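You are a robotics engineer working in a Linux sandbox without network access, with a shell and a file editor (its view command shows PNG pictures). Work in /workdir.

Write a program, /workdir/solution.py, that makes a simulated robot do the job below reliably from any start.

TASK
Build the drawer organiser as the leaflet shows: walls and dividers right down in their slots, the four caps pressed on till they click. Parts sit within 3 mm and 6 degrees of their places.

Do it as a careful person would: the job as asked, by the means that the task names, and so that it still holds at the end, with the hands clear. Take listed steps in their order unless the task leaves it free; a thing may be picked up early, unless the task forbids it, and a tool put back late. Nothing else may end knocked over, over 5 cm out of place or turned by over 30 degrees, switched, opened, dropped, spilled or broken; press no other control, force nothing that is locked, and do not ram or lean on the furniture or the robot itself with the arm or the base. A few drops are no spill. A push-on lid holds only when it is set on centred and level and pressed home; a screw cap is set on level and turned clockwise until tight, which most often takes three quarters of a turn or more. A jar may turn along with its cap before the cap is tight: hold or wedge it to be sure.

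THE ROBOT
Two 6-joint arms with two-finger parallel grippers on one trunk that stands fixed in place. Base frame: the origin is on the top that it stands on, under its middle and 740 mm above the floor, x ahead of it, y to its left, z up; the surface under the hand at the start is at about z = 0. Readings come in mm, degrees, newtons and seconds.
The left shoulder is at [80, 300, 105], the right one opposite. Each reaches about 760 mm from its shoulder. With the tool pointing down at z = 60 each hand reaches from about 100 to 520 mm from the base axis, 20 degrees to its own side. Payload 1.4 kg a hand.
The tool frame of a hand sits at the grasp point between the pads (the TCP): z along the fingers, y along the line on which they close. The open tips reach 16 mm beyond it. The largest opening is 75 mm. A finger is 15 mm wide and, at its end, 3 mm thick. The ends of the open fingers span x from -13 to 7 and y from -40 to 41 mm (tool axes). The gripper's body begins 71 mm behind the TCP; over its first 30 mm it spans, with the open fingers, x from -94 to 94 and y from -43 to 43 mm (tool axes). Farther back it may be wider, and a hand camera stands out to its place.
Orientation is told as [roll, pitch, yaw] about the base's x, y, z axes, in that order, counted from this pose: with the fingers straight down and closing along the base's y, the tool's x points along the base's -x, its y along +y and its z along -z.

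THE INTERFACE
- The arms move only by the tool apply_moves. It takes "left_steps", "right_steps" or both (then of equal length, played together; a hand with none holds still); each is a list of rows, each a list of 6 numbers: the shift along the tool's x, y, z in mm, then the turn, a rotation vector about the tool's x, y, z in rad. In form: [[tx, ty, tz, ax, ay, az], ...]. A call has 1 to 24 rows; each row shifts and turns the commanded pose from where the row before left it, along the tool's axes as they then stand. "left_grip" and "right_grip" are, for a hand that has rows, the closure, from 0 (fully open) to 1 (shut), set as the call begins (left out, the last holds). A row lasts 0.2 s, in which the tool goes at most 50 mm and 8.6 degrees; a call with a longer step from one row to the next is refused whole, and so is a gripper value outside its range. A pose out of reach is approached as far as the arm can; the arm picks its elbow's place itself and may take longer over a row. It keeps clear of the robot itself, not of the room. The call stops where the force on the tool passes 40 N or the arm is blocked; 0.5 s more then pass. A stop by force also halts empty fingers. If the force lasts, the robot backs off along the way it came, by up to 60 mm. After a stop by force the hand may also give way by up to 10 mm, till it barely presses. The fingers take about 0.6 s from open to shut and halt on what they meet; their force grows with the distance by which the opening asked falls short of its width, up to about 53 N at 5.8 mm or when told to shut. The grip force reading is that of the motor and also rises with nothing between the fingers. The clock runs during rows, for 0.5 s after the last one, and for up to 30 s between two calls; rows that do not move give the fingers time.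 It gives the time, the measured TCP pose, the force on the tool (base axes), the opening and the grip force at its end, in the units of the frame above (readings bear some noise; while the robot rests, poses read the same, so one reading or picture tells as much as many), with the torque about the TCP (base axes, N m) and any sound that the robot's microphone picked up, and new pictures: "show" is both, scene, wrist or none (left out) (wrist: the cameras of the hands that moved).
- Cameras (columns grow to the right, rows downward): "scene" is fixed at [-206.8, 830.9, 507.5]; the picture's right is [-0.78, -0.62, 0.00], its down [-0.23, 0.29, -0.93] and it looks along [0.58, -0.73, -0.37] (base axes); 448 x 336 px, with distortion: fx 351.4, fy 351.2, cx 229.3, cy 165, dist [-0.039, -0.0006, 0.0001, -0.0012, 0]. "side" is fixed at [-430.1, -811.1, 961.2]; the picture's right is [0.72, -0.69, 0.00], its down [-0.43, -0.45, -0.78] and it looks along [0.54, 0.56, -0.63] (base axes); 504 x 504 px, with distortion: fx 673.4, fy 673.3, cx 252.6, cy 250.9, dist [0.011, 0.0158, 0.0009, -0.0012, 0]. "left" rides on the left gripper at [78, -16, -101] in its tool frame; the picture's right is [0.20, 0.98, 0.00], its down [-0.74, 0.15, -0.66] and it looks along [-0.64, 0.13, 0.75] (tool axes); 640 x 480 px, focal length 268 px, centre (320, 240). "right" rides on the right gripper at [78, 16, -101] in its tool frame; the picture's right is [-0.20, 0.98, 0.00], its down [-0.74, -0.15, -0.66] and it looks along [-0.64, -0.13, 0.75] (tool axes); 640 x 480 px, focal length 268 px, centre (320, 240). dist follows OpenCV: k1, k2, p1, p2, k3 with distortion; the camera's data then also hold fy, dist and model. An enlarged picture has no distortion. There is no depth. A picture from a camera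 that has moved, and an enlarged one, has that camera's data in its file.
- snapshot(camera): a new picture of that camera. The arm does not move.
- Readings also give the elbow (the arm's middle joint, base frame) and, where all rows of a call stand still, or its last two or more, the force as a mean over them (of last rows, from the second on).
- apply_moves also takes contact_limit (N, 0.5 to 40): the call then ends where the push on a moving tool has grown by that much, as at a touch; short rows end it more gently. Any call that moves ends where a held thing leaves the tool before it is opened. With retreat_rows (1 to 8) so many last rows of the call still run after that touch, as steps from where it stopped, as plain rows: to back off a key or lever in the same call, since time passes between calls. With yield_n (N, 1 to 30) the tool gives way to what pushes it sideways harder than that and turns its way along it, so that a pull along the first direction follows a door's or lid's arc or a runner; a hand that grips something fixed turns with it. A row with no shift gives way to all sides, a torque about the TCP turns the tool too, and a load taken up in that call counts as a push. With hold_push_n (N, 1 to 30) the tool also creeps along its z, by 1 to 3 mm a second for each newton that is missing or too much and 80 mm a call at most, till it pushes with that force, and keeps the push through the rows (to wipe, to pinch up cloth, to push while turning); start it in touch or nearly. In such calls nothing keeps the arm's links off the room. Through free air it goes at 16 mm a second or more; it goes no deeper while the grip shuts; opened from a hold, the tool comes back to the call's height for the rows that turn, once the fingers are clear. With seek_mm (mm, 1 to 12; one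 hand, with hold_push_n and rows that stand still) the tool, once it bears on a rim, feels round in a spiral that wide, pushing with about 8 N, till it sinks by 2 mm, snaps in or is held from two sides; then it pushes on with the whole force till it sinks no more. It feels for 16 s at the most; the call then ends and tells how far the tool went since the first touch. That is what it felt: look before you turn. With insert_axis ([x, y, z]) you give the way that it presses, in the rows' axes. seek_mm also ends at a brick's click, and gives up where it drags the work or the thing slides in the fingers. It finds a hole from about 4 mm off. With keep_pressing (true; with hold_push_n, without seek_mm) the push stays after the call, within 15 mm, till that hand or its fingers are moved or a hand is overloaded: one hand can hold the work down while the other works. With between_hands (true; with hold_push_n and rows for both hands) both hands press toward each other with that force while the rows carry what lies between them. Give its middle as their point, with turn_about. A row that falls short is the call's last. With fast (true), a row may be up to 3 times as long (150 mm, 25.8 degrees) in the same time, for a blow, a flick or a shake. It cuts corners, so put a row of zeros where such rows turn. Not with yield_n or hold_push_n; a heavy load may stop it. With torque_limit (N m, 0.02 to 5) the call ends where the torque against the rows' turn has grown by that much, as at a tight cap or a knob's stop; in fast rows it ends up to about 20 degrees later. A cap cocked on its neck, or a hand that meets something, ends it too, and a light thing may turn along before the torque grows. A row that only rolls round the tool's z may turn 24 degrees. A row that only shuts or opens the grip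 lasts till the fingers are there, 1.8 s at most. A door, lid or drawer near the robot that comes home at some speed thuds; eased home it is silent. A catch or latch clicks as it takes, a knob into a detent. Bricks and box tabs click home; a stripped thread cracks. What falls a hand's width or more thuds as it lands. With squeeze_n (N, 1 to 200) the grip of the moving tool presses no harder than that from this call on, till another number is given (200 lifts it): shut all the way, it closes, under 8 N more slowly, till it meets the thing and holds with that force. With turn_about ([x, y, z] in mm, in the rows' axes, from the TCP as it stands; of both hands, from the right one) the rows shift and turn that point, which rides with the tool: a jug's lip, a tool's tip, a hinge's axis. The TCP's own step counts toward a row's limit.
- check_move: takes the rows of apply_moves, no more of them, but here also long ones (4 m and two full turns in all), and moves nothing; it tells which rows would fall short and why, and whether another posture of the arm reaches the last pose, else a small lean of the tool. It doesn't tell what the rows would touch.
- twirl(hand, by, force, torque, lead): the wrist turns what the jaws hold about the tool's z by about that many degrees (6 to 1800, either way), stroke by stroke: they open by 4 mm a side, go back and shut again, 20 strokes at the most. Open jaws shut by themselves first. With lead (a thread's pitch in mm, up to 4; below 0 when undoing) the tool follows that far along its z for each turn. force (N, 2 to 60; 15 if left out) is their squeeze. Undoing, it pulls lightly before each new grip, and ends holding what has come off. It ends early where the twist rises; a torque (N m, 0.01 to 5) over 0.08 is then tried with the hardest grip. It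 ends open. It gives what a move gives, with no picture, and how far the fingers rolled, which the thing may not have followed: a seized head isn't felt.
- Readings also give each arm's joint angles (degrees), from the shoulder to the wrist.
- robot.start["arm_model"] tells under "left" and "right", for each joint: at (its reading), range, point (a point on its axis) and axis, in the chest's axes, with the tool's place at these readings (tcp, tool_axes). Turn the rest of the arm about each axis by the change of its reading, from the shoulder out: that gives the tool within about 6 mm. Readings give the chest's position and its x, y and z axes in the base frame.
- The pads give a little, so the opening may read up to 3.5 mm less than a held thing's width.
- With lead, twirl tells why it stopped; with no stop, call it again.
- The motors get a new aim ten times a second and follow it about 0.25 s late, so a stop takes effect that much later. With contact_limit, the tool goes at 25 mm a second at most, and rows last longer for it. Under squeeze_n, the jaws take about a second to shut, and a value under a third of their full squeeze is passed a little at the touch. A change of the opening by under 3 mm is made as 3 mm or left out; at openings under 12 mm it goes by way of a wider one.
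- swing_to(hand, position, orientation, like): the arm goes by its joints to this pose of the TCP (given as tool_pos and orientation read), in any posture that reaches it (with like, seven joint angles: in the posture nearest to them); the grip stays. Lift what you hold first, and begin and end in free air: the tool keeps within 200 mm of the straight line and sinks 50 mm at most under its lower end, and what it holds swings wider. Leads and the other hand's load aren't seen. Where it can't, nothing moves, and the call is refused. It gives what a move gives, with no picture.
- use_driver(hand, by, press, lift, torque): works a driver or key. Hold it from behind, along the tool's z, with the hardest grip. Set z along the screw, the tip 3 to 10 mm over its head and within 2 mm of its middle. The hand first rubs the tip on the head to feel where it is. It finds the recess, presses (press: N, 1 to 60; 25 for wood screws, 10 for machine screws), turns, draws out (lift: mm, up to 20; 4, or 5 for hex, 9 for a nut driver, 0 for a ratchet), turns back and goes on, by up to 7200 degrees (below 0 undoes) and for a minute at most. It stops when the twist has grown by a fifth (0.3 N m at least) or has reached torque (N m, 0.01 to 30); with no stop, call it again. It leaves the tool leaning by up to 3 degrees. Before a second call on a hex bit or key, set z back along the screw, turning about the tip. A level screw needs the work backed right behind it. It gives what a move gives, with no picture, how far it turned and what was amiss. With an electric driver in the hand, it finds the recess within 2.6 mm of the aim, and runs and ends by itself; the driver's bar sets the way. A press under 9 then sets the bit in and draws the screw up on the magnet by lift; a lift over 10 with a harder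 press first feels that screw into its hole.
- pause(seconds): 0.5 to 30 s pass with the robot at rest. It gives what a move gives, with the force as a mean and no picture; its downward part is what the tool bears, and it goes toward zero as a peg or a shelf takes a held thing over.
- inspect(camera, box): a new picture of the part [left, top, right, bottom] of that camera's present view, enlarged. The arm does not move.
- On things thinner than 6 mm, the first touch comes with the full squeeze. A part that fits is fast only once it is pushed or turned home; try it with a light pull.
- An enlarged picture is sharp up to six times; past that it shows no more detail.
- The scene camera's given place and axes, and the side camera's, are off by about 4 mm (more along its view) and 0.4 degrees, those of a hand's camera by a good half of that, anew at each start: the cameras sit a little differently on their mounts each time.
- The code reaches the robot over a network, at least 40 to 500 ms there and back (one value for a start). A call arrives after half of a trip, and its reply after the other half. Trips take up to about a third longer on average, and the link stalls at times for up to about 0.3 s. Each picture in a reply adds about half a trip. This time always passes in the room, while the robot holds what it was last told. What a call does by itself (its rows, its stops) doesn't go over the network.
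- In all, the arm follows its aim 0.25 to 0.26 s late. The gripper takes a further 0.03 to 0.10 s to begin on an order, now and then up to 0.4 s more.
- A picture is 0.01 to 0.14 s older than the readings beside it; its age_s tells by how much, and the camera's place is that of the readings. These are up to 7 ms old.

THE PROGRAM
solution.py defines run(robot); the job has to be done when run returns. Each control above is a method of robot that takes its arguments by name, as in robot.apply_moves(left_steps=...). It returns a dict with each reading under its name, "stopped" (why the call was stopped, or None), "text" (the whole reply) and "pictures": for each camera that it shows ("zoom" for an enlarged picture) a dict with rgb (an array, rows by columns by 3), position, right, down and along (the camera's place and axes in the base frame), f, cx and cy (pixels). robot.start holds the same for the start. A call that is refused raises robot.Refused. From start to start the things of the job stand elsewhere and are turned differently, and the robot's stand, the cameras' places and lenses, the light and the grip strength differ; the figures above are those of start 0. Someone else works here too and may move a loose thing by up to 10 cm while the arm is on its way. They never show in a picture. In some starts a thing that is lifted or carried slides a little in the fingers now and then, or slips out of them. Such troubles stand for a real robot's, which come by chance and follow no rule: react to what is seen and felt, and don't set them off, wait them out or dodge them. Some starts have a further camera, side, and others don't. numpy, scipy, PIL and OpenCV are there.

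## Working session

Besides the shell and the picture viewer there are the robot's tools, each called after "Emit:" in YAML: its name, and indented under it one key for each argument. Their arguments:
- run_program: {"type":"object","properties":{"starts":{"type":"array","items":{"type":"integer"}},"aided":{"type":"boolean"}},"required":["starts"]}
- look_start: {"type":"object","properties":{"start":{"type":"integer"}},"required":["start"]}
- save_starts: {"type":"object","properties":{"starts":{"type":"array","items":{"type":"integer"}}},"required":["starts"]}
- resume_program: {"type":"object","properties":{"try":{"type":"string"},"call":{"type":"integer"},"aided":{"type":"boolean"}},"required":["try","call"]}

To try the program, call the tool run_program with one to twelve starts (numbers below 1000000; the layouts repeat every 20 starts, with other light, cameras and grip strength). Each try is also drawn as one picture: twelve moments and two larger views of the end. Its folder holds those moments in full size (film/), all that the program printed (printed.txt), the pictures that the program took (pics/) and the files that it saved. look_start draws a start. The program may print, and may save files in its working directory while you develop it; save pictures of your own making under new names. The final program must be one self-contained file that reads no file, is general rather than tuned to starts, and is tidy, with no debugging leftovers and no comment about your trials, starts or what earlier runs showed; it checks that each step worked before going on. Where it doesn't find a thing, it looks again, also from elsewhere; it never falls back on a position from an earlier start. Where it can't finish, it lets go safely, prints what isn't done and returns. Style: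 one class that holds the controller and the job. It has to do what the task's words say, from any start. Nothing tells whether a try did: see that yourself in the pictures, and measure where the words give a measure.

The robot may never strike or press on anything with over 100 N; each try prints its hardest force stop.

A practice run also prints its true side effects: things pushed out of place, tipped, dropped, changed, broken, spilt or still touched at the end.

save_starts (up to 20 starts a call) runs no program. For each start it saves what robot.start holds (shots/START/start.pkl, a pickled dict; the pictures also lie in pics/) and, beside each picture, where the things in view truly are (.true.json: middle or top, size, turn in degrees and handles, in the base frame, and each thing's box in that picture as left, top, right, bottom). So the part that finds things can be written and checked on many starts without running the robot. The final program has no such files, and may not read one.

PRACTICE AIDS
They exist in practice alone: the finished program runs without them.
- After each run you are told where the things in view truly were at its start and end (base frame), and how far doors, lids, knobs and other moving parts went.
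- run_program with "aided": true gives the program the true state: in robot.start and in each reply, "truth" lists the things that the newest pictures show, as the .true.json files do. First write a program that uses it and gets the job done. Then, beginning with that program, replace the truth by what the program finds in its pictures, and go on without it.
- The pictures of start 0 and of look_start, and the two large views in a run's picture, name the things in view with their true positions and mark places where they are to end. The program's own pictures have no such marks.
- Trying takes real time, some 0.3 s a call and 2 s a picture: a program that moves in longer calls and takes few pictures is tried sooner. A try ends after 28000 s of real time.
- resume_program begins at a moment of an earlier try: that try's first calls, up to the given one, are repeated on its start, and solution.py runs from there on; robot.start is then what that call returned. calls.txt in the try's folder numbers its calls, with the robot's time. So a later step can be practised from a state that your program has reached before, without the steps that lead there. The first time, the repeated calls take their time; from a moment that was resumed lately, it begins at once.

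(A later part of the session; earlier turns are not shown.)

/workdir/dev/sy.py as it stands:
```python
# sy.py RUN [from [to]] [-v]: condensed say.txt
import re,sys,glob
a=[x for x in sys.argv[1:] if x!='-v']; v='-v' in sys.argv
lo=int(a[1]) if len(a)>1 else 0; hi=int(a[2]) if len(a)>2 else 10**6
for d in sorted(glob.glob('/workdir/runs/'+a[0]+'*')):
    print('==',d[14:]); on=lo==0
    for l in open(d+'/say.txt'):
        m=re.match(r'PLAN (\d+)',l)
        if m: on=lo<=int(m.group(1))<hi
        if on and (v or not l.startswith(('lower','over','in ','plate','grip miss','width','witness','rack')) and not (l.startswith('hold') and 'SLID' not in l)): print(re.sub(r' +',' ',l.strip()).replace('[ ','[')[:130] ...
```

```bash
cd /workdir/dev; python3 sy.py 037_start170 | cut -c1-125 | grep -v '^seat' | head -170
```

```text
== 037_start170
examine post [428.8 29. 18.7] q 0.81 mg 72.95 col 0.87 tilt 76.14
examine post [370.6 273.2 21.7] q 0.84 mg 22.58 col 0.89 tilt 90.26
examine post [381.3 79.2 40.7] q 0.84 mg 73.54 col 0.85 tilt 0.24
examine post [368.3 269.6 31.2] q 0.40 mg 6.29 col 0.51 tilt 60.75
examine post [368. 267.5 32.1] q 0.22 mg 5.57 col 0.72 tilt 68.18
examine post [370.7 274. 32. ] q 0.29 mg 11.64 col 0.65 tilt 68.71
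examine post [405.5 171.8 41.3] q 0.92 mg 77.20 col 0.84 tilt 0.43
examine cap [377.8 236.3 24.2] q 0.72 mg 5.54 col 0.79 tilt 139.14
examine cap [470.2 171.2 18.9] q 0.85 mg 124.26 col 0.89 tilt 0.46
examine cap [526. 270.1 8.9] q 0.84 mg 119.88 col 0.83 tilt 176.57
examine cap [494.3 94.9 17.2] q 0.77 mg 55.10 col 0.84 tilt 40.71
direction [6.4 20.9]
checkpoint postpost 168 t6 cpu27 mb401
PLAN 168 post loose [436. 50. 13.] -> [-123. -88.] right set down 8.46 t6 cpu30 mb401
sight post right q 0.89 137 [0.3 0.2 0.6 0.2 -0.1 0.2]
PLAN 179 post held [436. 51. 14.] -> [-123. -88.] right set down 7.13 t7 cpu32 mb401
PLAN 192 post loose [231. 23. 9.] -> [-123. -88.] left put 1.85 t7 cpu33 mb401
sight post left q 0.88 259 [-0.2 -0.8 0.4 0.3 -0. 0.7]
PLAN 201 post held [231. 23. 9.] -> [-123. -88.] left put 1.24 t8 cpu33 mb401
hold 2 0.61 0.80 326 mv 1.89 SLID [0.6 -0.3 -1. 0.2 -0.5 0. ]
PLAN 218 post loose [381. 79. 18.] -> [-123. 88.] right put 2.15 t8 cpu34 mb401
sight post right q 0.73 194 [0.6 1.3 -0.5 -1.3 -0.4 -2.1]
PLAN 231 post held [382. 80. 17.] -> [-123. 88.] right put 1.43 t9 cpu34 mb401
PLAN 245 post loose [405. 172. 18.] -> [123. 88.] left set down 6.43 t10 cpu37 mb401
sight post left q 0.84 189 [-0. 0.9 -0.5 0.5 0.2 1.2]
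PLAN 254 post held [405. 173. 18.] -> [123. 88.] left set down 6.02 t10 cpu40 mb401
PLAN 264 post loose [304. 14. 9.] -> [123. 88.] right put 1.41 t11 cpu40 mb401
sight post right q 0.87 149 [2.1 0.6 -0.7 -0.2 0.4 -0.5]
PLAN 272 post held [306. 15. 8.] -> [123. 88.] right put 0.86 t11 cpu41 mb401
PLAN 286 post loose [382. 293. 22.] -> [123. -88.] left hand over 14.03 t12 cpu45 mb401
sight post left q 0.80 245 [-2.2 -0.6 0.2 0.4 1.7 0.3]
PLAN 299 post held [379. 293. 22.] -> [123. -88.] left hand over 10.36 t12 cpu48 mb401
sight post right q 0.78 300 [0.2 -0.1 0.1 -0.8 -0.7 0.4]
PLAN 318 post held [407. 121. 138.] -> [123. -88.] right put 0.88 t14 cpu48 mb401
hold 2 0.29 0.86 259 mv 5.20 SLID [4.2 -0.1 -0.6 0.4 3.3 0.4]
checkpoint longwall 340 t15 cpu50 mb401
PLAN 340 short wall loose [321. -313. 8.] -> [-123. 0.] right put 2.60 t15 cpu50 mb401
sight short wall right q 0.90 147 [-0.5 -0.3 -0.1 0.1 0. 0.1]
PLAN 349 short wall held [320. -313. 8.] -> [-123. 0.] right put 1.82 t15 cpu50 mb401
PLAN 368 long wall loose [249. 205. 9.] -> [0. -88.] right put 1.97 t16 cpu51 mb401
sight long wall right q 0.74 220 [0.3 -0.2 0.6 -0.2 -0.4 -0.1]
PLAN 381 long wall held [249. 205. 10.] -> [0. -88.] right put 0.98 t17 cpu51 mb401
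PLAN 408 short wall loose [321. -361. 9.] -> [123. 0.] right put 1.43 t18 cpu52 mb401
sight short wall right q 0.86 134 [1. -0.2 0. 0.3 0. 0.2]
PLAN 416 short wall held [322. -361. 9.] -> [123. 0.] right put 0.89 t19 cpu52 mb401
hold 1 0.45 0.91 82 mv 24.64 SLID [-0.8 -0. 21.6 -0.5 -2. -0.2]
FAILED 426
PLAN 426 short wall held [322. -361. 9.] -> [123. 0.] right put 4.01 t19 cpu53 mb401
PLAN 448 long wall loose [295. 205. 9.] -> [0. 88.] right put 2.26 t20 cpu53 mb401
sight long wall right q 0.68 176 [-0.6 0.6 0. 0. 0.2 -0.2]
PLAN 461 long wall held [294. 205. 9.] -> [0. 88.] right put 1.27 t21 cpu54 mb401
hold 2 0.31 0.86 285 mv 10.26 SLID [3.7 -0. -2. 0.2 5.2 0.1]
FAILED 484
PLAN 484 long wall held [294. 205. 9.] -> [0. 88.] right put 5.03 t22 cpu55 mb401
hold 2 0.48 0.85 219 mv 5.24 SLID [1.8 0.2 -0.2 -0.4 2.9 0.5]
checkpoint longider 559 t27 cpu58 mb401
PLAN 559 long divider loose [341. 204. 9.] -> [0. 0.] right put 2.54 t27 cpu58 mb401
sight long divider right q 0.83 185 [-0. 0.2 0.6 0.3 0.1 -0.1]
PLAN 567 long divider held [341. 204. 10.] -> [0. 0.] right put 1.28 t28 cpu58 mb401
hold 1 0.62 0.88 90 mv 6.06 SLID [1.9 0.1 0.9 -0.1 2.2 0.1]
checkpoint crosider 605 t29 cpu61 mb401
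PLAN 605 cross divider loose [320. -409. 9.] -> [-70.2 0. ] right put 2.04 t29 cpu61 mb401
sight cross divider right q 0.77 130 [-0.2 -0.6 -0.1 0.1 0. 0.1]
PLAN 612 cross divider held [320. -409. 9.] -> [-70.2 0. ] right put 1.29 t30 cpu62 mb401
PLAN 640 cross divider loose [320. -457. 9.] -> [-16. 0.] right put 1.72 t31 cpu63 mb401
sight cross divider right q 0.85 128 [0.3 -0.6 -0. 0. 0. 0.1]
PLAN 649 cross divider held [321. -457. 9.] -> [-16. 0.] right put 1.05 t31 cpu63 mb401
PLAN 664 cross divider loose [320. -505. 9.] -> [45.8 0. ] right put 1.62 t32 cpu63 mb401
sight cross divider right q 0.82 127 [1.1 0.1 -0. 0.3 0. 0.2]
PLAN 676 cross divider held [321. -505. 9.] -> [45.8 0. ] right put 0.93 t32 cpu64 mb401
checkpoint capcap 704 t34 cpu67 mb401
PLAN 704 cap loose [494. 95. 17.] -> [-123. -88.] left put 5.18 t34 cpu67 mb401
sight cap left q 0.90 22 [0.4 0.2 -0.1 0.4 0. -1. ]
PLAN 712 cap held [495. 95. 17.] -> [-123. -88.] left put 7.18 t34 cpu69 mb401
FAILED 768
PLAN 768 cap held [495. 95. 17.] -> [-123. -88.] left put 11.35 t37 cpu73 mb401
tip right 14.66 2.21
[818] heard: snap
push right 18 [-1.4 -1.1 -4.5] [-3. -2.6 13.9]
PLAN 829 cap loose [470. 171. 19.] -> [-123. 88.] left set down 9.61 t40 cpu80 mb401
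sight cap left q 0.81 55 [-0.2 0.2 -0.3 3.3 0.9 0.7]
PLAN 839 cap held [470. 171. 18.] -> [-123. 88.] left set down 7.48 t40 cpu82 mb401
PLAN 850 cap loose [265. 18. 8.] -> [-123. 88.] right put 2.94 t41 cpu83 mb401
sight cap right q 0.86 50 [-0.6 -0. -0.1 1. -2.9 0. ]
PLAN 861 cap held [264. 18. 8.] -> [-123. 88.] right put 1.93 t41 cpu84 mb401
tip right 13.20 2.38
[886] heard: snap
push right 18 [-2. 0.8 -3.9] [3.5 1. 19. ]
examine cap [382.7 232.9 17.2] q 0.75 mg 128.11 col 0.92 tilt 40.88
PLAN 895 cap loose [383. 233. 17.] -> [123. -88.] left put 6.50 t43 cpu88 mb401
sight cap left q 0.89 52 [-1.3 -0.3 1. -2.8 -1.1 -1.1]
PLAN 902 cap held [382. 232. 18.] -> [123. -88.] left put 2.16 t43 cpu88 mb401
FAILED 965
PLAN 965 cap held [382. 232. 18.] -> [123. -88.] left put 5.27 t46 cpu91 mb401
tip right 9.29 1.93
[992] heard: snap
push right 18 [-2.1 -1. -2.5] [0.2 -0.7 15.3]
examine cap [526.1 270. 7.1] q 0.61 mg 121.72 col 0.89 tilt 178.39
examine cap [525.1 269.4 8.8] q 0.64 mg 126.83 col 0.72 tilt 173.34
examine cap [524.8 270.9 8.3] q 0.67 mg 125.75 col 0.85 tilt 178.08
tip left 14.35 2.70
NUDGE 18.09 [-4.3 -89.9 0. ] 101.00 101.60 98.41
examine cap [524.5 182.9 8.6] q 0.62 mg 132.25 col 0.84 tilt 175.19
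examine cap [524.2 184. 8.6] q 0.82 mg 121.90 col 0.86 tilt 177.70
tip left 14.65 1.93
NUDGE 18.09 [-7.4 -33.2 0. ] 43.99 44.36 42.91
examine cap [524.2 160.5 8.5] q 0.79 mg 117.61 col 0.88 tilt 178.97
tip left 14.84 2.31
NUDGE 18.09 [-7. -23.2 0. ] 35.20 36.00 33.92
examine cap [524.5 145.4 8.5] q 0.71 mg 120.14 col 0.83 tilt 178.18
tip left 15.03 2.46
NUDGE 18.09 [-8.1 -22.8 0. ] 34.14 36.00 31.79
examine cap [517.3 131. 8.6] q 0.80 mg 118.79 col 0.82 tilt 177.49
tip left 14.70 2.54
NUDGE 18.09 [-0.8 -20.1 0. ] 31.15 34.47 33.14
examine cap [518.7 106.7 9.2] q 0.53 mg 122.49 col 0.87 tilt 164.17
examine cap [517.9 106.1 7.4] q 0.69 mg 90.08 col 0.76 tilt 175.78
tip left 14.84 2.48
NUDGE 18.09 [0.9 -23.2 0. ] 33.25 34.41 34.35
examine cap [518.4 82.6 8.8] q 0.86 mg 133.18 col 0.81 tilt 178.96
tip left 15.11 1.76
NUDGE 18.09 [-1.3 -29.3 0. ] 39.32 39.22 39.37
examine cap [514.2 61.8 9. ] q 0.88 mg 124.73 col 0.86 tilt 178.95
tip left 15.62 1.71
NUDGE 18.09 [-9.5 -19.5 0. ] 31.66 30.95 31.31
examine cap [507.4 45.4 8.5] q 0.87 mg 121.59 col 0.90 tilt 177.77
tip left 16.58 1.01
NUDGE 18.09 [-89.5 -9.4 0. ] 101.00 100.19 102.79
examine cap [447.6 55.2 8.8] q 0.59 mg 110.15 col 0.84 tilt 176.46
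examine cap [447.1 53.7 10.1] q 0.56 mg 82.84 col 0.84 tilt 172.62
examine cap [446.6 54.1 9.2] q 0.63 mg 83.46 col 0.81 tilt 178.59
tip left 14.39 1.67
NUDGE 18.09 [-61. -20.7 0. ] 74.42 36.00 16.68
examine cap [442.3 52.9 8.4] q 0.76 mg 78.62 col 0.90 tilt 179.39
tip left 14.22 1.68
NUDGE 18.09 [-83.2 -34.4 0. ] 100.00 103.19 101.22
examine cap [357.3 22.1 8.4] q 0.82 mg 87.87 col 0.87 tilt 177.32
tip left 12.87 1.94
NUDGE 18.09 [-20.4 -9.8 0. ] 32.61 33.76 31.49
examine cap [338.4 14.3 8.9] q 0.81 mg 77.69 col 0.85 tilt 179.92
PLAN 1224 cap loose [338. 14. 9.] -> [123. 88.] right hand over 33.80 t57 cpu151 mb401
sight cap right q 0.86 17 [-1. 0.6 -1.2 -0.4 -3.3 -2.7]
PLAN 1234 cap held [337. 15. 8.] -> [123. 88.] right hand over 13.36 t57 cpu153 mb401
sight cap left q 0.69 85 [-0.1 -0.1 -0.3 0.7 -0.3 0.3]
PLAN 1249 cap held [394. 54. 195.] -> [123. 88.] left put 2.45 t58 cpu153 mb401
tip right 8.43 2.35
push right 18 [-2.1 -1. -1. ] [-1.4 0.1 17.3]
[1270] heard: snap
push right 27 [-3. -0.8 -3.8] [0.7 0.5 22.3]
checkpoint end 1282 t59 cpu157 mb401
```

```bash
cd /workdir/runs; for d in 037_*; do echo "$d calls $(tail -1 $d/log.txt | cut -d' ' -f1) failed $(grep -c FAILED $d/say.txt) slid $(grep -c SLID $d/say.txt) lost $(grep -c '^LOST' $d/say.txt) stop $(grep -c STOP $d/say.txt) noplate $(grep -c 'NO PLATE' $d/say.txt) high $(grep -c '^HIGH' $d/say.txt) nudge $(grep -c '^NUDGE' $d/say.txt) aside $(grep -c '^ASIDE' $d/say.txt) handovers $(grep -c 'hand over' $d/say.txt)"; done
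```

```text
037_start160 calls 1284 failed 9 slid 7 lost 0 stop 0 noplate 15 high 3 nudge 0 aside 4 handovers 9
037_start161 calls 669 failed 0 slid 2 lost 0 stop 0 noplate 0 high 0 nudge 0 aside 0 handovers 0
037_start163 calls 861 failed 1 slid 5 lost 1 stop 1 noplate 0 high 0 nudge 0 aside 1 handovers 2
037_start168 calls 938 failed 2 slid 8 lost 0 stop 0 noplate 0 high 0 nudge 0 aside 0 handovers 8
037_start169 calls 763 failed 0 slid 3 lost 0 stop 0 noplate 0 high 0 nudge 0 aside 0 handovers 2
037_start170 calls 1282 failed 4 slid 6 lost 0 stop 0 noplate 0 high 0 nudge 12 aside 0 handovers 4
037_start171 calls 790 failed 1 slid 6 lost 0 stop 0 noplate 0 high 0 nudge 0 aside 0 handovers 5
037_start172 calls 869 failed 1 slid 7 lost 1 stop 1 noplate 0 high 0 nudge 0 aside 0 handovers 0
037_start176 calls 741 failed 1 slid 2 lost 0 stop 0 noplate 0 high 0 nudge 0 aside 0 handovers 5
037_start179 calls 1010 failed 2 slid 3 lost 0 stop 0 noplate 0 high 0 nudge 0 aside 0 handovers 5
```

```bash
cd /workdir/runs; for s in 163 172; do echo == $s; grep -n -B6 -A16 'STOP' 037_start$s/say.txt | grep -v '^[0-9]*-lower' | cut -c1-150; done
```

```text
== 163
29-PLAN 177 post loose [394. 351.  20.] -> [123.  88.] left set down 6.37 t7 cpu33 mb399
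30-sight post left q 0.85 189 [ 1.4  0.5 -0.7 -0.   0.3  0.2]
31-grip miss [0.7 0.5 0.2]
32-width 23.30
33-PLAN 188 post held [396. 351.  19.] -> [123.  88.] left set down 5.86 t8 cpu35 mb399
34:[189] STOP stopped in row 24 (left hand): the held thing left the tool; the commanded pose is now the measured one
35-LOST post 0.00 [198.3  53.4  78.7]
36-FAILED 190
37-plate left 0.93 211 1 [0.4 0.1 0. ]
38-plate right 0.89 378 0 [-0.  -0.1  0. ]
39-seat post 0.80 0.80 255 [-0.1]
40-rack still 0.59 930
41-rack still 0.60 158
42-examine post [229.3  96.5  13. ] q 0.79 mg 68.18 col 0.91 tilt 90.05
43-PLAN 240 post loose [388. 227.  19.] -> [123.  88.] left set down 6.34 t10 cpu48 mb450
44-sight post left q 0.85 189 [ 0.3 -0.6 -1.1  0.   0.3 -0.1]
45-grip miss [ 0.  -0.3  0.3]
46-width 23.30
47-PLAN 249 post held [388. 226.  18.] -> [123.  88.] left set down 5.84 t10 cpu51 mb450
48-witness [1.1] [ -61.6 -281.5  189.7]
49-hold 2 0.48 0.68 264 mv 7.03 SLID [ 1.  -0.1  5.1  0.1 -4.  -0.2]
50-PLAN 259 post loose [196.  -3.   9.] -> [123.  88.] right put 1.35 t11 cpu53 mb450
== 172
234-PLAN 556 cross divider loose [ 257. -347.   10.] -> [-16.   0.] right put 1.58 t24 cpu65 mb402
235-sight cross divider right q 0.85 129 [-0.2 -0.  -0.1  0.2  0.   0. ]
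236-grip miss [-0.1  0.6 -0.7]
237-width 5.20
238:[565] STOP stopped in row 7 (right hand): the held thing left the tool; the commanded pose is now the measured one
239-LOST cross divider 0.00 [ 256.  -346.5   73.7]
240-plate left 0.86 1053 1 [0.1 0.2 0. ]
241-plate right 0.87 1103 0 [ 0.  -0.1  0. ]
242-seat long wall 0.91 0.91 337 [-0.  0.]
243-seat long wall 0.86 0.86 327 [0.1 0.1]
244-seat long divider 0.85 0.84 413 [-0.1 -0.2]
245-seat short wall 0.90 0.87 216 [-0.1 -0. ]
246-seat short wall 0.98 0.98 24 [0.2 0.2]
247-seat cross divider 0.93 0.92 310 [-0.1 -0.2]
248-seat post 0.00 0.00 0 [0.]
249-seat post 0.83 0.82 141 [0.2]
250-seat post 0.70 0.70 138 [0.3]
251-seat post 0.81 0.81 289 [0.]
252-plate left 0.85 364 1 [-0.5  0.4 -0.1]
253-plate right 0.85 1207 0 [-0.1 -0.4 -0.1]
254-seat post 0.93 0.93 252 [0.2]
```

```bash
cd /workdir/dev; for s in 168 171 176 179; do python3 sy.py 037_start$s | cut -c1-110 | grep -v '^seat\|^sight\|^tip\|^push\|snap\|^checkp' | grep -B3 -A2 'FAILED\|==' ; done; python3 sy.py 037_start179 | cut -c1-110 | grep -v '^seat\|^sight\|^tip\|^push\|snap' | tail -42
```

```text
== 037_start168
examine post [535.5 48.8 33.6] q 0.94 mg 84.03 col 0.93 tilt 0.31
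examine post [372.2 182.4 42.8] q 0.91 mg 60.18 col 0.91 tilt 0.43
--
PLAN 527 long divider loose [340. 204. 10.] -> [0. 0.] right put 2.58 t23 cpu52 mb410
PLAN 539 long divider held [341. 204. 10.] -> [0. 0.] right put 1.26 t24 cpu52 mb410
hold 2 0.20 0.80 212 mv 17.62 SLID [5. 0.4 -0.2 -0. 7.1 -0.3]
FAILED 576
PLAN 576 long divider held [341. 204. 10.] -> [0. 0.] right put 4.60 t26 cpu53 mb410
PLAN 612 cross divider loose [291. -411. 10.] -> [-70.2 0. ] right put 2.85 t27 cpu56 mb410
--
PLAN 834 cap held [489. 60. 9.] -> [123. 88.] left hand over 35.63 t37 cpu85 mb410
hold 1 0.70 0.79 19 mv 1.83 SLID [-0.4 -0.1 1.6 -0.3 -0.5 -0.2]
PLAN 855 cap held [422. -9. 137.] -> [123. 88.] right hand over 14.04 t38 cpu89 mb410
FAILED 861
PLAN 861 cap held [283. 91. 196.] -> [123. 88.] right hand over 14.11 t38 cpu91 mb410
PLAN 882 cap held [319. 72. 188.] -> [123. 88.] left put 2.76 t39 cpu92 mb410
== 037_start171
examine post [358.5 198.7 21.2] q 0.78 mg 71.74 col 0.80 tilt 89.91
examine post [431.4 163.3 31.5] q 0.86 mg 55.18 col 0.84 tilt 0.65
--
PLAN 275 post held [369. 220. 21.] -> [-123. 88.] left hand over 11.90 t11 cpu53 mb401
PLAN 288 post held [441. -116. 116.] -> [-123. 88.] right put 1.64 t12 cpu53 mb401
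PLAN 304 post loose [366. 276. 25.] -> [123. 88.] left hand over 13.44 t13 cpu56 mb401
FAILED 309
PLAN 309 post loose [363. 277. 25.] -> [123. 88.] left hand over 13.82 t14 cpu58 mb401
PLAN 316 post held [364. 281. 25.] -> [123. 88.] left hand over 11.04 t14 cpu61 mb401
== 037_start176
examine post [457.5 135.3 13. ] q 0.84 mg 50.48 col 0.87 tilt 89.95
examine post [379.7 238.1 22.5] q 0.79 mg 75.09 col 0.86 tilt 89.73
--
PLAN 234 post held [403. 80. 128.] -> [123. 88.] right put 1.60 t11 cpu46 mb400
PLAN 251 post loose [387. 260. 22.] -> [-123. 88.] left hand over 15.64 t11 cpu49 mb400
PLAN 265 post held [387. 259. 22.] -> [-123. 88.] left hand over 13.76 t12 cpu51 mb400
FAILED 267
PLAN 267 post held [387. 259. 22.] -> [-123. 88.] left hand over 13.19 t12 cpu55 mb400
PLAN 281 post held [277. -104. 132.] -> [-123. 88.] right put 2.04 t13 cpu56 mb400
== 037_start179
examine post [462.4 198.4 13.5] q 0.66 mg 10.36 col 0.90 tilt 89.90
examine post [462.8 199.3 13.6] q 0.68 mg 20.51 col 0.93 tilt 90.09
--
direction [5.2 5.8]
PLAN 240 post loose [589. 225. 11.] -> [-123. 88.] left set down 8.83 t9 cpu51 mb400
PLAN 251 post held [590. 222. 11.] -> [-123. 88.] left set down 7.44 t9 cpu53 mb400
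FAILED 260
PLAN 260 post held [590. 222. 11.] -> [-123. 88.] left set down 7.18 t10 cpu56 mb400
hold 2 0.26 0.66 265 mv 4.45 SLID [1. 0.7 3.9 -0.1 2.1 -0.4]
--
PLAN 380 post held [320. -124. 148.] -> [123. 88.] right put 0.94 t15 cpu76 mb400
PLAN 398 post loose [409. 458. 28.] -> [123. -88.] left hand over 16.51 t16 cpu79 mb400
PLAN 408 post held [410. 457. 27.] -> [123. -88.] left hand over 15.98 t16 cpu81 mb400
FAILED 411
PLAN 411 post held [410. 457. 27.] -> [123. -88.] left hand over 15.69 t17 cpu83 mb400
PLAN 431 post held [458. 47. 111.] -> [123. -88.] right set down 6.07 t18 cpu86 mb400
PLAN 365 post held [456. 222. 15.] -> [123. 88.] left hand over 10.24 t14 cpu75 mb400
PLAN 380 post held [320. -124. 148.] -> [123. 88.] right put 0.94 t15 cpu76 mb400
PLAN 398 post loose [409. 458. 28.] -> [123. -88.] left hand over 16.51 t16 cpu79 mb400
PLAN 408 post held [410. 457. 27.] -> [123. -88.] left hand over 15.98 t16 cpu81 mb400
FAILED 411
PLAN 411 post held [410. 457. 27.] -> [123. -88.] left hand over 15.69 t17 cpu83 mb400
PLAN 431 post held [458. 47. 111.] -> [123. -88.] right set down 6.07 t18 cpu86 mb400
PLAN 443 post loose [331. 59. 21.] -> [123. -88.] left put 1.39 t18 cpu86 mb400
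PLAN 453 post held [331. 60. 20.] -> [123. -88.] left put 0.78 t19 cpu87 mb400
checkpoint longwall 488 t20 cpu89 mb400
PLAN 488 short wall loose [320. -143. 8.] -> [-123. 0.] right put 3.83 t20 cpu89 mb400
PLAN 498 short wall held [320. -144. 8.] -> [-123. 0.] right put 2.36 t21 cpu89 mb400
PLAN 549 long wall loose [241. 359. 9.] -> [0. 88.] left put 1.95 t23 cpu91 mb400
PLAN 560 long wall held [242. 361. 9.] -> [0. 88.] left put 1.21 t24 cpu92 mb400
PLAN 578 short wall loose [325. -191. 8.] -> [123. 0.] right put 1.69 t25 cpu92 mb400
PLAN 589 short wall held [325. -192. 9.] -> [123. 0.] right put 1.03 t25 cpu93 mb400
PLAN 605 long wall loose [287. 360. 9.] -> [0. -88.] left put 1.56 t26 cpu93 mb400
PLAN 616 long wall held [288. 361. 9.] -> [0. -88.] left put 0.99 t26 cpu93 mb400
checkpoint longider 641 t28 cpu95 mb400
PLAN 641 long divider loose [333. 361. 9.] -> [0. 0.] left put 1.72 t28 cpu95 mb400
PLAN 649 long divider held [334. 362. 9.] -> [0. 0.] left put 1.01 t28 cpu96 mb400
checkpoint crosider 673 t29 cpu98 mb400
PLAN 673 cross divider loose [330. -239. 9.] -> [-70.2 0. ] right put 2.71 t29 cpu98 mb400
PLAN 682 cross divider held [331. -241. 9.] -> [-70.2 0. ] right put 1.60 t29 cpu98 mb400
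PLAN 705 cross divider loose [336. -286. 9.] -> [-16. 0.] right put 2.46 t30 cpu99 mb400
PLAN 713 cross divider held [335. -289. 9.] -> [-16. 0.] right put 1.34 t30 cpu99 mb400
PLAN 733 cross divider loose [341. -334. 9.] -> [45.8 0. ] right put 2.18 t31 cpu100 mb400
PLAN 744 cross divider held [340. -337. 9.] -> [45.8 0. ] right put 1.25 t31 cpu100 mb400
checkpoint capcap 790 t33 cpu104 mb400
PLAN 790 cap loose [463. 395. 20.] -> [-123. 88.] left put 5.64 t33 cpu105 mb400
PLAN 801 cap held [464. 396. 18.] -> [-123. 88.] left put 2.34 t34 cpu105 mb400
hold 2 0.25 0.69 72 mv 2.07 SLID [-1.1 -0.1 -1.5 0.3 -1.1 -0.3]
PLAN 839 cap loose [466. 271. 19.] -> [-123. -88.] left put 4.81 t35 cpu107 mb400
PLAN 849 cap held [466. 270. 19.] -> [-123. -88.] left put 1.91 t35 cpu107 mb400
examine cap [463.4 456. 18.9] q 0.71 mg 86.61 col 0.77 tilt 1.83
PLAN 883 cap loose [463. 456. 19.] -> [123. 88.] left put 3.95 t37 cpu110 mb400
PLAN 895 cap held [462. 456. 20.] -> [123. 88.] left put 1.32 t37 cpu110 mb400
hold 2 0.39 0.68 78 mv 1.35 SLID [-1.1 -0.4 1.9 0.5 -1.2 -0.1]
examine cap [464.9 331.4 18.1] q 0.86 mg 123.49 col 0.87 tilt 2.25
PLAN 928 cap loose [465. 331. 18.] -> [123. -88.] left put 3.57 t38 cpu113 mb400
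PLAN 935 cap held [463. 331. 17.] -> [123. -88.] left put 1.35 t39 cpu114 mb400
checkpoint end 1010 t42 cpu127 mb553
```

```bash
cd /workdir/runs; sed -n 255,275p 037_start172/say.txt | cut -c1-150; cd ../dev; cat mock.py; cat mockall.sh
```

```text
panel cross divider [ 264.3 -347.    37.2] 0.87 0.86
examine cross divider [ 264.3 -346.8   37.5] q 0.85 mg 117.47 col 1.08 tilt 0.16
PLAN 623 cross divider loose [ 264. -347.   10.] -> [-16.   0.] right put 1.58 t27 cpu76 mb402
sight cross divider right q 0.86 124 [ 0.4  0.4 -0.7 -0.3 -0.   0.4]
grip miss [0.8 0.1 0.5]
width 5.20
PLAN 632 cross divider held [ 265. -347.    9.] -> [-16.   0.] right put 0.92 t27 cpu76 mb402
plate right 0.84 835 1 [0.5 0.1 0.1]
hold 1 0.89 0.91 78 mv 5.96  [-0.1 -0.  -0.  -0.1 -0.   0. ]
over [ 0.   0.2 59.3  0.   0.5 59.2]
in 641 [ 0.1  0.2 45.2  0.1  0.2 45.3]
lower 641 [ 0.1  0.2 45.2  0.1  0.2 45.3] 0
lower 642 [ 0.4  0.3 34.1  0.4  0.4 34.5] 0
over [ 0.4  0.1 31.9  0.4  0.4 32.3]
in 644 [ 0.2  0.2 17.4  0.2  0.2 17.8]
lower 644 [ 0.2  0.2 17.4  0.2  0.2 17.8] 0
lower 645 [0.  0.1 7.1 0.  0.2 7.5] 0
lower 646 [ 0.   0.2 -1.2  0.   0.  -0.7] 0
PLAN 649 cross divider loose [ 258. -395.   10.] -> [-70.2   0. ] right put 1.52 t28 cpu77 mb402
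sight cross divider right q 0.80 130 [-0.4  0.2 -0.1  0.6  0.1 -0. ]
grip miss [ 0.4 -0.6 -0.4]
# kinematic mock: runs the job logic from a checkpoint with perfect motion and no vision
from dbg import *
import sys, __main__
def say(*a):
    if a[0] in ('PLAN','FAILED','direction','LOST','NUDGE','ASIDE','LAY DOWN') or VERB: print(*[np.round(x,1).ravel() if isinstance(x,np.ndarray) else '%.2f'%x if isinstance(x,float) else x for x in a],'cpu %.0f'%time.process_time(),flush=True)
import dbg
VERB=False
dbg.say=say; dbg.clock=lambda:''; dbg.failed=lambda b:say('FAILED'); dbg.shot=lambda *a:0; dbg.checkpoint=lambda *a:0; dbg.deg=lambda x:np.r_[x[:3],x[3:]/RAD]
class Mock(Builder):
    def send(s,hand,commands=(),still=0,opening=None,**o):
        arm=s.arms[hand]; s.robot.n+=1
        for c in commands: arm.command=c
        j=solve_joints(hand,arm.command)
        if not np.isfinite(j).all(): arm.command=links(hand,arm.joints)[-1]; return False
        s.note_joints(hand,j); s.reply={'stopped':None,'text':'snap',hand+'_force':[0,0,0]}
        if opening is not None: arm.opening=opening if opening>0 else getattr(s,'wanted',0)
        return True
    def grip(s,hand,part,grasp):
        w=widths(part.kind,grasp); s.wanted=w-.9
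        try: return Builder.grip(s,hand,part,grasp)
        finally: s.wanted=0
    def view(s,*a): return None
    def sight(s,hand,part): part.pose=s.whereabouts(part); return True
    def check_hold(s,*a): return True
    def follow_bottom(s,*a): return True
    def examine(s,part,T,quick=False): return Record(pose=part.pose)
    def view_assembly(s,p=None): return [1]
    def follow_racks(s,v): pass
    def check_seat(s,*a): return Record(quality=1,count=99,heights=np.zeros(2))
    def press(s,hand,stages,point,**o):
        s.snaps+=stages[0][1]>10
        return Builder.press(s,hand,stages,point,**o)
def from_ck(path):
    d,n=pickle.load(open(path,'rb')); b=Mock.__new__(Mock); b.__dict__.update(d); b.robot=Record(n=n,Refused=KeyboardInterrupt); b.aim=None; b.shaken=False; b.snaps=0
    for p in b.parts: p.shape=SHAPES[p.kind]; p.__dict__.update({**vars(make_part(p.kind,p.pose)),**vars(p)})
    return b
if __name__=='__main__':
    b=from_ck(sys.argv[1]); b.get_bearings=b.survey=lambda:0
    b.run()
#!/bin/bash
# mockall.sh RUNGLOB... : mock each run's surveyed world, two at a time; prints the unusual moves
export OMP_NUM_THREADS=1 OPENBLAS_NUM_THREADS=1; cd /workdir/dev
ls -d $(for a in "$@"; do echo ../runs/$a*; done) | xargs -P2 -I{} sh -c 'timeout 500 python3 mock.py {}/ck_postpost.pkl > /tmp/mock_$(basename {}).txt 2>&1'
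for d in $(for a in "$@"; do ls -d ../runs/$a*; done); do f=/tmp/mock_$(basename $d).txt; echo "== $(basename $d) $(grep -c PLAN $f) moves"; grep -v 'PLAN.* put [0-5]\.\|^direction\|PLAN.*held.*\(put\|down\|over\)' $f | sed 's/  */ /g; s/\[ /[/g' | cut -c1-110 | tail -${N:-14}; done
```

```bash
cd /workdir/dev; python3 sy.py 037_start160 380 800 -v | cut -c1-140 | grep -v '^witness\|^grip miss\|^width' | head -120
```

```text
== 037_start160
PLAN 390 long wall held [273. 260. 8.] -> [0. -88.] left hand over 34.28 t17 cpu36 mb407
hold 1 0.91 0.93 92 mv 1.05 [-0. 0.1 0. -0. -0. -0.1]
sight long wall right q 0.79 183 [-0.2 3.1 -1.6 0.9 -0.1 1.1]
PLAN 409 long wall held [348. 62. 197.] -> [0. -88.] right hand over 10.92 t19 cpu36 mb407
hold 1 0.75 0.78 98 mv 3.71 [0.1 -0. -0. -0.1 0. 0. ]
sight long wall left q 0.84 200 [-0.6 -1.2 0.6 -0.7 0.3 -1.3]
PLAN 429 long wall held [445. -36. 164.] -> [0. -88.] left put 1.72 t20 cpu37 mb407
plate left 0.86 519 1 [0.3 -0.3 -0. ]
hold 1 0.77 0.81 83 mv 3.65 [0.1 -0.3 0.2 -0. -0.1 0.2]
over [-1.3 1.9 57.3 -1.3 1.8 55.6]
in 439 [-1. 2.1 44. -1. 2.2 41.8]
lower 439 [-1. 2.1 44. -1. 2.2 41.8] 0
lower 440 [-1. 2. 29.8 -1. 2.1 27.3] 0
over [-0.2 2.4 28.6 -0.2 2.6 27.6]
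in 447 [-0.2 2. 16.3 -0.2 2.7 15.5]
lower 447 [-0.2 2. 16.3 -0.2 2.7 15.5] 0
lower 448 [-0. 2. 2.5 -0. 2.7 1.7] 0
plate left 0.51 909 20 [15.3 26.2 8.9]
plate right 0.43 754 0 [0.1 -0.3 0.1]
seat long wall 0.90 0.90 237 [0.3 -0.2]
seat long wall 0.06 0.18 462 [14.3 13.7]
seat short wall 0.60 0.59 177 [1.1 -0.1]
seat short wall 0.84 0.80 145 [-0.1 -0.1]
seat post 0.66 0.64 135 [-0.]
seat post 0.07 0.14 288 [0.2]
seat post 0.38 0.70 154 [9.5]
seat post 0.90 0.90 178 [0.2]
plate left 0.61 786 1 [-0.5 -0.5 -0.1]
NO PLATE right 0.26 583
plate left 0.56 663 0 [0.1 -0.8 0.1]
seat long wall 0.21 0.23 397 [-0.1 -0.3]
UNSEATED long wall
plate left 0.41 248 1 [-0.1 -1. 0.6]
[476] heard: thud, thud
plate right 0.51 385 0 [0.3 -0.2 0.3]
seat post 0.08 0.13 193 [0.1]
UNSEATED post
plate left 0.48 315 20 [-26.2 -29.3 5.2]
plate right 0.67 731 5 [5.7 16.3 5.5]
seat post 0.15 0.22 257 [-0.2]
UNSEATED post
rack still 0.89 3
rack still 0.57 29
examine post [414.1 -139.6 17.1] q 0.28 mg 5.86 col 0.64 tilt 84.39
rack again 0.30 0.29 715 [-1.2 1. 0.2]
rack still 0.55 42
examine post [419.9 -164.8 12.1] q 0.80 mg 51.96 col 0.67 tilt 90.55
rack again 0.33 0.26 325 [-1.4 1.4 -0.1]
rack still 0.54 181
examine post [199.1 -235.3 13.9] q 0.50 mg 5.32 col 0.72 tilt 86.98
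rack still 0.00 0
rack still 0.44 684
examine post [198.5 -228. 12.6] q 0.83 mg 37.54 col 0.83 tilt 89.88
ASIDE 518 post [197.3 -205. 12.5] 1.73
sight post right q 0.83 224 [0.2 -0.5 -0.3 0.2 -0.3 0. ]
rack still 0.61 190
rack still 0.00 0
examine post [482. 74.7 12.1] q 0.76 mg 21.63 col 0.77 tilt 90.58
rack still 0.82 52
rack still 0.53 1292
examine long wall [334.3 -243.2 14.1] q 0.36 mg 10.18 col 0.87 tilt 91.28
rack again 0.28 0.25 1101 [47.8 6.1 0.2]
rack still 0.56 1487
examine long wall [370.8 -328.5 141.8] q 0.43 mg 4.63 col 0.76 tilt 99.54
rack still 0.00 0
rack still 0.63 2311
examine long wall [673.5 -366.8 83.7] q 0.47 mg 2.18 col 0.84 tilt 124.26
PLAN 563 post loose [416. -142. 12.] -> [123. -88.] right set down 10.27 t30 cpu71 mb420
sight post right q 0.77 191 [-0.7 -0.1 -0.6 -0.1 0.4 -0.4]
PLAN 571 post held [415. -142. 12.] -> [123. -88.] right set down 7.57 t31 cpu74 mb420
hold 2 0.44 0.51 374 mv 0.64 [-0.1 0.7 -0.3 -0.5 0.4 -0.2]
FAILED 577
PLAN 577 post held [415. -142. 12.] -> [123. -88.] right hand over 34.08 t32 cpu77 mb420
hold 1 0.76 0.75 104 mv 0.20 [-0.2 0.6 -0.2 -0.4 0.3 -0.1]
[583] heard: thud
sight post left q 0.64 258 [0.1 0.1 0.2 0.9 0.7 0.2]
PLAN 599 post held [337. 140. 126.] -> [123. -88.] left hand over 11.02 t33 cpu80 mb420
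hold 1 0.62 0.78 173 mv 3.25 SLID [-2.7 0.1 -1.3 1.3 2.4 -0. ]
hold 2 0.77 0.77 282 mv 0.14 [0.8 -0.2 -0.7 -0.2 -1.8 0.4]
FAILED 605
PLAN 605 post held [337. 140. 126.] -> [123. -88.] left hand over 10.83 t34 cpu83 mb420
hold 1 0.84 0.87 173 mv 0.92 [-0.2 0. -0.1 -0. -0.1 -0.1]
sight post right q 0.56 300 [-0. 0.2 0.3 0.6 0. 0.1]
PLAN 620 post held [466. 49. 175.] -> [123. -88.] right put 1.42 t35 cpu84 mb420
plate left 0.43 1011 20 [-1.4 -30.1 -3.8]
NO PLATE right 0.33 453
hold 2 0.34 0.56 297 mv 9.59 SLID [8.8 -0.1 -3.4 0.1 1.7 0.3]
FAILED 628
PLAN 628 post held [466. 49. 175.] -> [123. -88.] right put 4.24 t36 cpu86 mb420
NO PLATE left 0.28 459
plate right 0.67 471 5 [-5.7 10.1 -0.1]
hold 2 0.29 0.82 279 mv 8.24 SLID [-7.8 0. 0.4 0.4 -0.9 0.3]
over [-4.1 3.3 13.3]
in 644 [-4.1 3.2 12.8]
over [-4.3 2.7 13.7]
in 651 [-4.2 2.6 12.8]
plate left 0.40 271 1 [-1.6 -0.1 -0.2]
plate right 0.68 457 0 [0.7 0.1 0.2]
hold 2 0.83 0.85 265 mv 0.05 [-0.1 0.1 -0.1 -0.1 -0.1 -0.5]
over [-1.5 2.4 13.2]
in 669 [-1.2 2.3 12.9]
over [-0.1 2.8 13.3]
in 676 [-0.1 2.5 13. ]
plate left 0.48 428 1 [0.3 0.5 0.6]
plate right 0.62 487 0 [0. -0.1 -0.1]
hold 2 0.86 0.88 274 mv 0.14 [1. 0.2 -1.1 0.1 0.1 0. ]
over [-1.5 4.1 14.6]
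in 694 [-1.8 3.7 14. ]
over [-0.8 3.4 14.7]
in 701 [-0.9 3.5 14.2]
FAILED 703
PLAN 703 post held [466. 49. 175.] -> [123. -88.] right set down 6.04 t41 cpu92 mb420
hold 2 0.38 0.79 318 mv 1.81 SLID [-1.3 -0.7 3.1 0.6 -1.4 0.5]
plate left 0.78 495 1 [0.4 0.4 -0. ]
plate right 0.49 615 0 [0.2 -0.4 0. ]
seat long wall 0.87 0.87 226 [-0. -0.]
seat short wall 0.13 0.33 174 [6.6 2.6]
seat short wall 0.59 0.60 212 [0. -0.1]
seat post 0.28 0.26 136 [1.1]
```

```bash
cd /workdir/runs/037_start160; awk '$1>=431 && $1<=453' log.txt | cut -c1-260; awk '$1>=431 && $1<=453' lag.txt; echo;  awk '$1>=636 && $1<=646' log.txt | cut -c1-300; awk '$1>=636 && $1<=646' lag.txt
```

```text
431 snapshot  taken
432 snapshot  taken
433 apply_moves left rows 5 pos [317.2, -161.8, 129.3] F [2.0, -3.7, 1.5] M [0.04, -0.06, 0.05] w 5.3 J [70.5, 35.7, 0.0, 65.7, 56.3, 106.6, -106.2] left joints allow a turn about the tool's z of: [10.0, -80.0]
434 apply_moves left rows 1 pos [313.3, -164.1, 129.3] F [-1.4, 6.5, -3.0] M [-0.07, 0.0, -0.02] w 5.3 J [70.8, 35.8, 0.0, 65.3, 56.6, 105.9, -106.2] left joints allow a turn about the tool's z of: [10.0, -70.0]
435 apply_moves left rows 1 pos [315.4, -164.9, 131.1] F [-1.1, 2.0, -1.3] M [0.01, 0.0, 0.0] w 5.3 J [70.6, 35.9, 0.0, 65.0, 56.6, 105.9, -106.2] left joints allow a turn about the tool's z of: [10.0, -80.0]
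436 apply_moves left rows 1 pos [314.4, -163.5, 128.9] F [-0.5, 1.8, -0.8] M [-0.04, -0.03, 0.01] w 5.3 J [70.6, 35.9, 0.0, 65.3, 56.8, 105.9, -106.2] left joints allow a turn about the tool's z of: [10.0, -80.0]
437 apply_moves left rows 1 pos [313.9, -163.4, 129.0] F [1.4, -5.9, 0.1] M [0.05, -0.02, 0.0] w 5.3 J [70.7, 35.8, 0.0, 65.4, 56.7, 105.9, -106.1] left joints allow a turn about the tool's z of: [10.0, -80.0]
438 apply_moves left rows 1 pos [313.9, -163.6, 127.7] F [0.5, -2.3, 1.3] M [0.02, 0.01, 0.02] w 5.3 J [70.7, 35.9, 0.0, 65.6, 56.6, 105.9, -106.1] left joints allow a turn about the tool's z of: [10.0, -80.0]
439 apply_moves left rows 16 pos [313.6, -170.6, 112.4] F [0.4, 1.1, 0.1] M [-0.03, 0.04, 0.03] w 5.3 J [71.8, 47.5, 0.0, 47.8, 71.3, 109.1, -105.8] left joints allow a turn about the tool's z of: [10.0, -30.0]
440 apply_moves left rows 4 pos [313.5, -171.3, 97.9] F [-0.2, 2.2, -0.9] M [-0.11, 0.07, -0.01] w 5.3 J [71.9, 47.7, 0.0, 50.6, 68.7, 109.2, -105.7] left joints allow a turn about the tool's z of: [10.0, -30.0]
441 apply_moves left rows 1 pos [314.4, -170.9, 96.4] F [0.8, -3.6, 0.1] M [0.04, -0.02, 0.07] w 5.3 J [71.8, 47.5, 0.0, 51.4, 68.0, 109.2, -105.8] left joints allow a turn about the tool's z of: [10.0, -30.0]
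442 apply_moves left rows 1 pos [314.2, -170.6, 99.3] F [0.2, -0.2, -0.9] M [-0.05, -0.02, 0.04] w 5.3 J [72.0, 47.6, 0.0, 50.7, 68.7, 109.8, -105.5] left joints allow a turn about the tool's z of: [10.0, -30.0]
443 apply_moves left rows 1 pos [313.7, -171.1, 100.4] F [0.2, 1.7, -2.3] M [-0.07, -0.04, 0.04] w 5.3 J [72.0, 47.6, 0.0, 50.4, 68.8, 109.6, -105.6] left joints allow a turn about the tool's z of: [10.0, -30.0]
444 apply_moves left rows 1 pos [313.1, -172.2, 98.8] F [3.0, -6.8, 0.2] M [0.02, 0.04, -0.06] w 5.3 J [72.1, 47.9, 0.0, 50.1, 69.0, 109.7, -105.5] left joints allow a turn about the tool's z of: [10.0, -30.0]
445 apply_moves left rows 1 pos [313.9, -171.5, 97.1] F [0.4, -1.2, 0.2] M [0.0, -0.02, 0.01] w 5.3 J [72.0, 47.7, 0.0, 50.9, 68.4, 109.5, -105.8] left joints allow a turn about the tool's z of: [10.0, -40.0]
446 apply_moves left rows 1 pos [315.1, -170.3, 97.6] F [-1.5, 7.0, -2.8] M [-0.1, -0.07, 0.06] w 5.3 J [71.8, 47.6, 0.0, 51.0, 68.3, 109.6, -105.7] left joints allow a turn about the tool's z of: [10.0, -30.0]
447 apply_moves left rows 6 pos [314.6, -170.5, 85.4] F [-0.4, -0.4, 0.0] M [-0.03, -0.01, 0.02] w 5.3 J [71.9, 46.9, 0.0, 55.0, 64.7, 109.5, -105.6] left joints allow a turn about the tool's z of: [10.0, -40.0]
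448 apply_moves left rows 4 pos [314.8, -170.6, 71.6] F [-1.7, 4.7, -0.4] M [-0.08, 0.0, 0.06] w 5.3 J [71.9, 47.1, 0.0, 57.8, 61.8, 109.5, -105.6] left joints allow a turn about the tool's z of: [10.0, -50.0]
449 apply_moves left rows 1 pos [314.8, -170.1, 72.6] F [1.1, -5.0, 1.7] M [-0.01, 0.18, 0.13] w 5.3 J [71.8, 46.3, 0.0, 59.1, 60.8, 109.5, -105.6] left joints allow a turn about the tool's z of: [10.0, -50.0]
450 apply_moves left rows 3 pos [314.0, -166.1, 70.8] F [-1.6, 4.3, 0.0] M [-0.1, 0.0, -0.03] w 18.2 J [71.9, 46.5, 0.0, 59.1, 61.9, 109.8, -105.4] left joints allow a turn about the tool's z of: [10.0, -50.0]
451 apply_moves left rows 8 pos [315.0, -163.4, 112.9] F [2.1, -6.8, 1.3] M [0.03, 0.03, 0.0] w 18.2 J [71.7, 47.6, 0.0, 47.3, 73.3, 109.8, -105.7] left joints allow a turn about the tool's z of: [10.0, -30.0]
452 apply_moves left rows 14 pos [379.2, -46.0, 240.8] F [2.6, -2.0, 0.7] M [0.02, -0.04, 0.0] w 5.0 J [45.2, 25.0, 0.0, 52.0, 76.1, 69.3, -93.7] left joints allow a turn about the tool's z of: [20.0, -40.0]
453 snapshot  taken
433 left -70.47 35.66 65.85 56.23 16.62 -106.22 -0.1 -0.07 -0.5 -0.48 -0.83 -0.05
434 left -70.75 35.72 65.5 56.55 15.87 -106.19 0.01 -0.03 -0.61 -1.31 -0.74 0.02
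435 left -70.57 35.82 65.09 56.47 15.89 -106.22 -0.2 -0.09 -0.31 -1.53 -0.7 0.14
436 left -70.63 35.91 65.22 56.83 15.92 -106.16 -0.21 -0.24 0.26 -1.9 -0.68 0.18
437 left -70.68 35.85 65.3 56.83 15.94 -106.1 -0.22 -0.32 0.35 -1.89 -0.67 0.18
438 left -70.68 35.83 65.62 56.5 15.9 -106.2 -0.27 -0.4 0.12 -1.56 -0.61 0.28
439 left -71.86 47.46 47.76 71.33 19.12 -105.75 -0.31 0.72 -0.97 0.28 0.65 0.24
440 left -71.92 47.66 50.65 68.71 19.23 -105.72 -0.22 -0.06 -0.51 0.01 0.6 0.12
441 left -71.8 47.34 51.59 67.87 19.17 -105.81 -0.31 0.05 -1.35 0.52 0.65 0.2
442 left -71.98 47.53 50.78 68.66 19.76 -105.58 -0.29 -0.02 -0.91 0.11 0.5 0.11
443 left -72.01 47.42 50.7 68.67 19.62 -105.59 -0.32 0.02 -0.84 -0.5 -0.08 0.04
444 left -72.12 47.92 50.15 68.94 19.67 -105.51 -0.24 -0.45 -0.29 -1.16 -0.16 -0.11
445 left -71.97 47.72 50.85 68.45 19.53 -105.81 -0.32 -0.7 -0.08 -0.98 -0.08 0.05
446 left -71.81 47.51 51.11 68.34 19.53 -105.7 -0.44 -0.76 -0.53 -0.89 -0.04 0.13
447 left -71.86 47.0 54.84 64.91 19.51 -105.54 -0.12 0.02 -0.4 -0.14 0.1 -0.07
448 left -71.84 47.02 57.94 61.78 19.5 -105.56 -0.2 0.23 -0.59 0.11 0.12 -0.11
449 left -71.82 46.22 59.25 60.68 19.48 -105.61 -0.02 0.8 -1.32 1.1 0.02 0.05
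450 left -71.85 46.42 59.12 61.86 19.77 -105.44 0.0 0.6 -1.18 -0.08 -0.26 -0.12
451 left -71.66 47.59 47.29 73.29 19.81 -105.62 -0.09 -0.2 0.25 -0.62 -0.06 0.07
452 left -45.17 25.06 51.86 76.18 -20.65 -93.77 0.29 -2.65 3.69 -3.52 -1.77 0.41

636 inspect  1.86 times; it has an f, cx and cy of its own
637 inspect  4.21 times; it has an f, cx and cy of its own
638 apply_moves right rows 2 pos [436.3, -126.6, 81.9] F [-0.9, -1.4, 4.4] M [0.0, 0.05, -0.02] w 23.5 J [27.1, 29.1, 0.0, 76.7, 68.9, 81.3, -78.4] right joints allow a turn about the tool's z of: [200.0, -30.0]
639 apply_moves right rows 1 pos [436.2, -125.6, 81.8] F [-1.9, -2.3, 5.8] M [-0.04, 0.07, -0.02] w 23.5 J [27.2, 29.2, 0.0, 76.7, 68.9, 81.2, -78.5] right joints allow a turn about the tool's z of: [200.0, -30.0]
640 apply_moves right rows 1 pos [436.0, -125.2, 81.9] F [1.8, -0.7, 7.1] M [-0.05, 0.13, 0.01] w 23.5 J [27.3, 29.0, 0.0, 77.0, 68.6, 81.2, -78.4] right joints allow a turn about the tool's z of: [200.0, -30.0]
641 apply_moves right rows 1 pos [436.0, -125.1, 81.7] F [0.3, -1.8, 6.3] M [-0.07, 0.08, 0.0] w 23.5 J [27.3, 29.0, 0.0, 77.0, 68.7, 81.1, -78.9] right joints allow a turn about the tool's z of: [200.0, -30.0]
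642 apply_moves right rows 1 pos [436.0, -124.8, 81.4] F [1.0, -0.7, 7.0] M [-0.1, 0.09, -0.03] w 23.5 J [27.4, 29.0, 0.0, 77.0, 68.6, 81.3, -78.5] right joints allow a turn about the tool's z of: [200.0, -30.0]
643 apply_moves right rows 1 pos [436.0, -124.8, 81.3] F [0.6, -0.3, 7.0] M [-0.08, 0.09, 0.0] w 23.5 J [27.4, 29.0, 0.0, 77.0, 68.6, 81.3, -78.5] right joints allow a turn about the tool's z of: [200.0, -30.0]
644 apply_moves right rows 6 pos [435.6, -125.4, 80.9] F [1.7, 0.8, 12.7] M [-0.05, 0.28, 0.0] w 23.5 J [27.4, 28.3, 0.0, 78.2, 67.5, 81.3, -78.5] right joints allow a turn about the tool's z of: [200.0, -30.0]
645 apply_moves right rows 1 pos [437.0, -127.5, 81.3] F [-6.6, -3.4, 1.4] M [0.05, -0.02, 0.04] w 23.5 J [27.0, 29.3, 0.0, 76.5, 69.2, 81.3, -78.8] right joints allow a turn about the tool's z of: [200.0, -30.0]
646 apply_moves right rows 1 pos [437.1, -126.1, 81.3] F [-4.3, -2.6, 3.2] M [-0.04, -0.01, 0.02] w 23.5 J [27.2, 29.5, 0.0, 76.2, 69.3, 81.3, -78.7] right joints allow a turn about the tool's z of: [200.0, -30.0]
638 right 27.13 29.1 76.72 68.98 8.76 78.49 0.25 -0.15 0.19 -1.03 0.71 -0.08
639 right 27.22 29.16 76.64 68.98 8.86 78.49 0.42 -0.14 0.47 -1.86 1.45 0.28
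640 right 27.3 28.96 76.94 68.68 8.82 78.38 0.5 0.05 0.44 -1.55 1.6 0.57
641 right 27.3 28.96 76.98 68.71 8.86 78.88 0.59 0.31 0.38 -1.59 1.55 0.36
642 right 27.39 29.02 76.96 68.63 8.73 78.5 0.59 0.46 0.34 -1.5 1.69 -0.01
643 right 27.39 29.02 76.99 68.6 8.73 78.5 0.59 0.59 0.27 -1.48 1.67 0.27
644 right 27.34 28.26 78.26 67.5 8.72 78.55 0.09 1.3 1.58 -2.73 1.08 0.18
645 right 27.04 29.3 76.56 69.13 8.61 78.81 -0.1 0.24 -0.32 -0.64 1.19 0.27
646 right 27.17 29.45 76.33 69.17 8.7 78.67 -0.35 0.11 -0.03 -1.73 1.71 0.44
```

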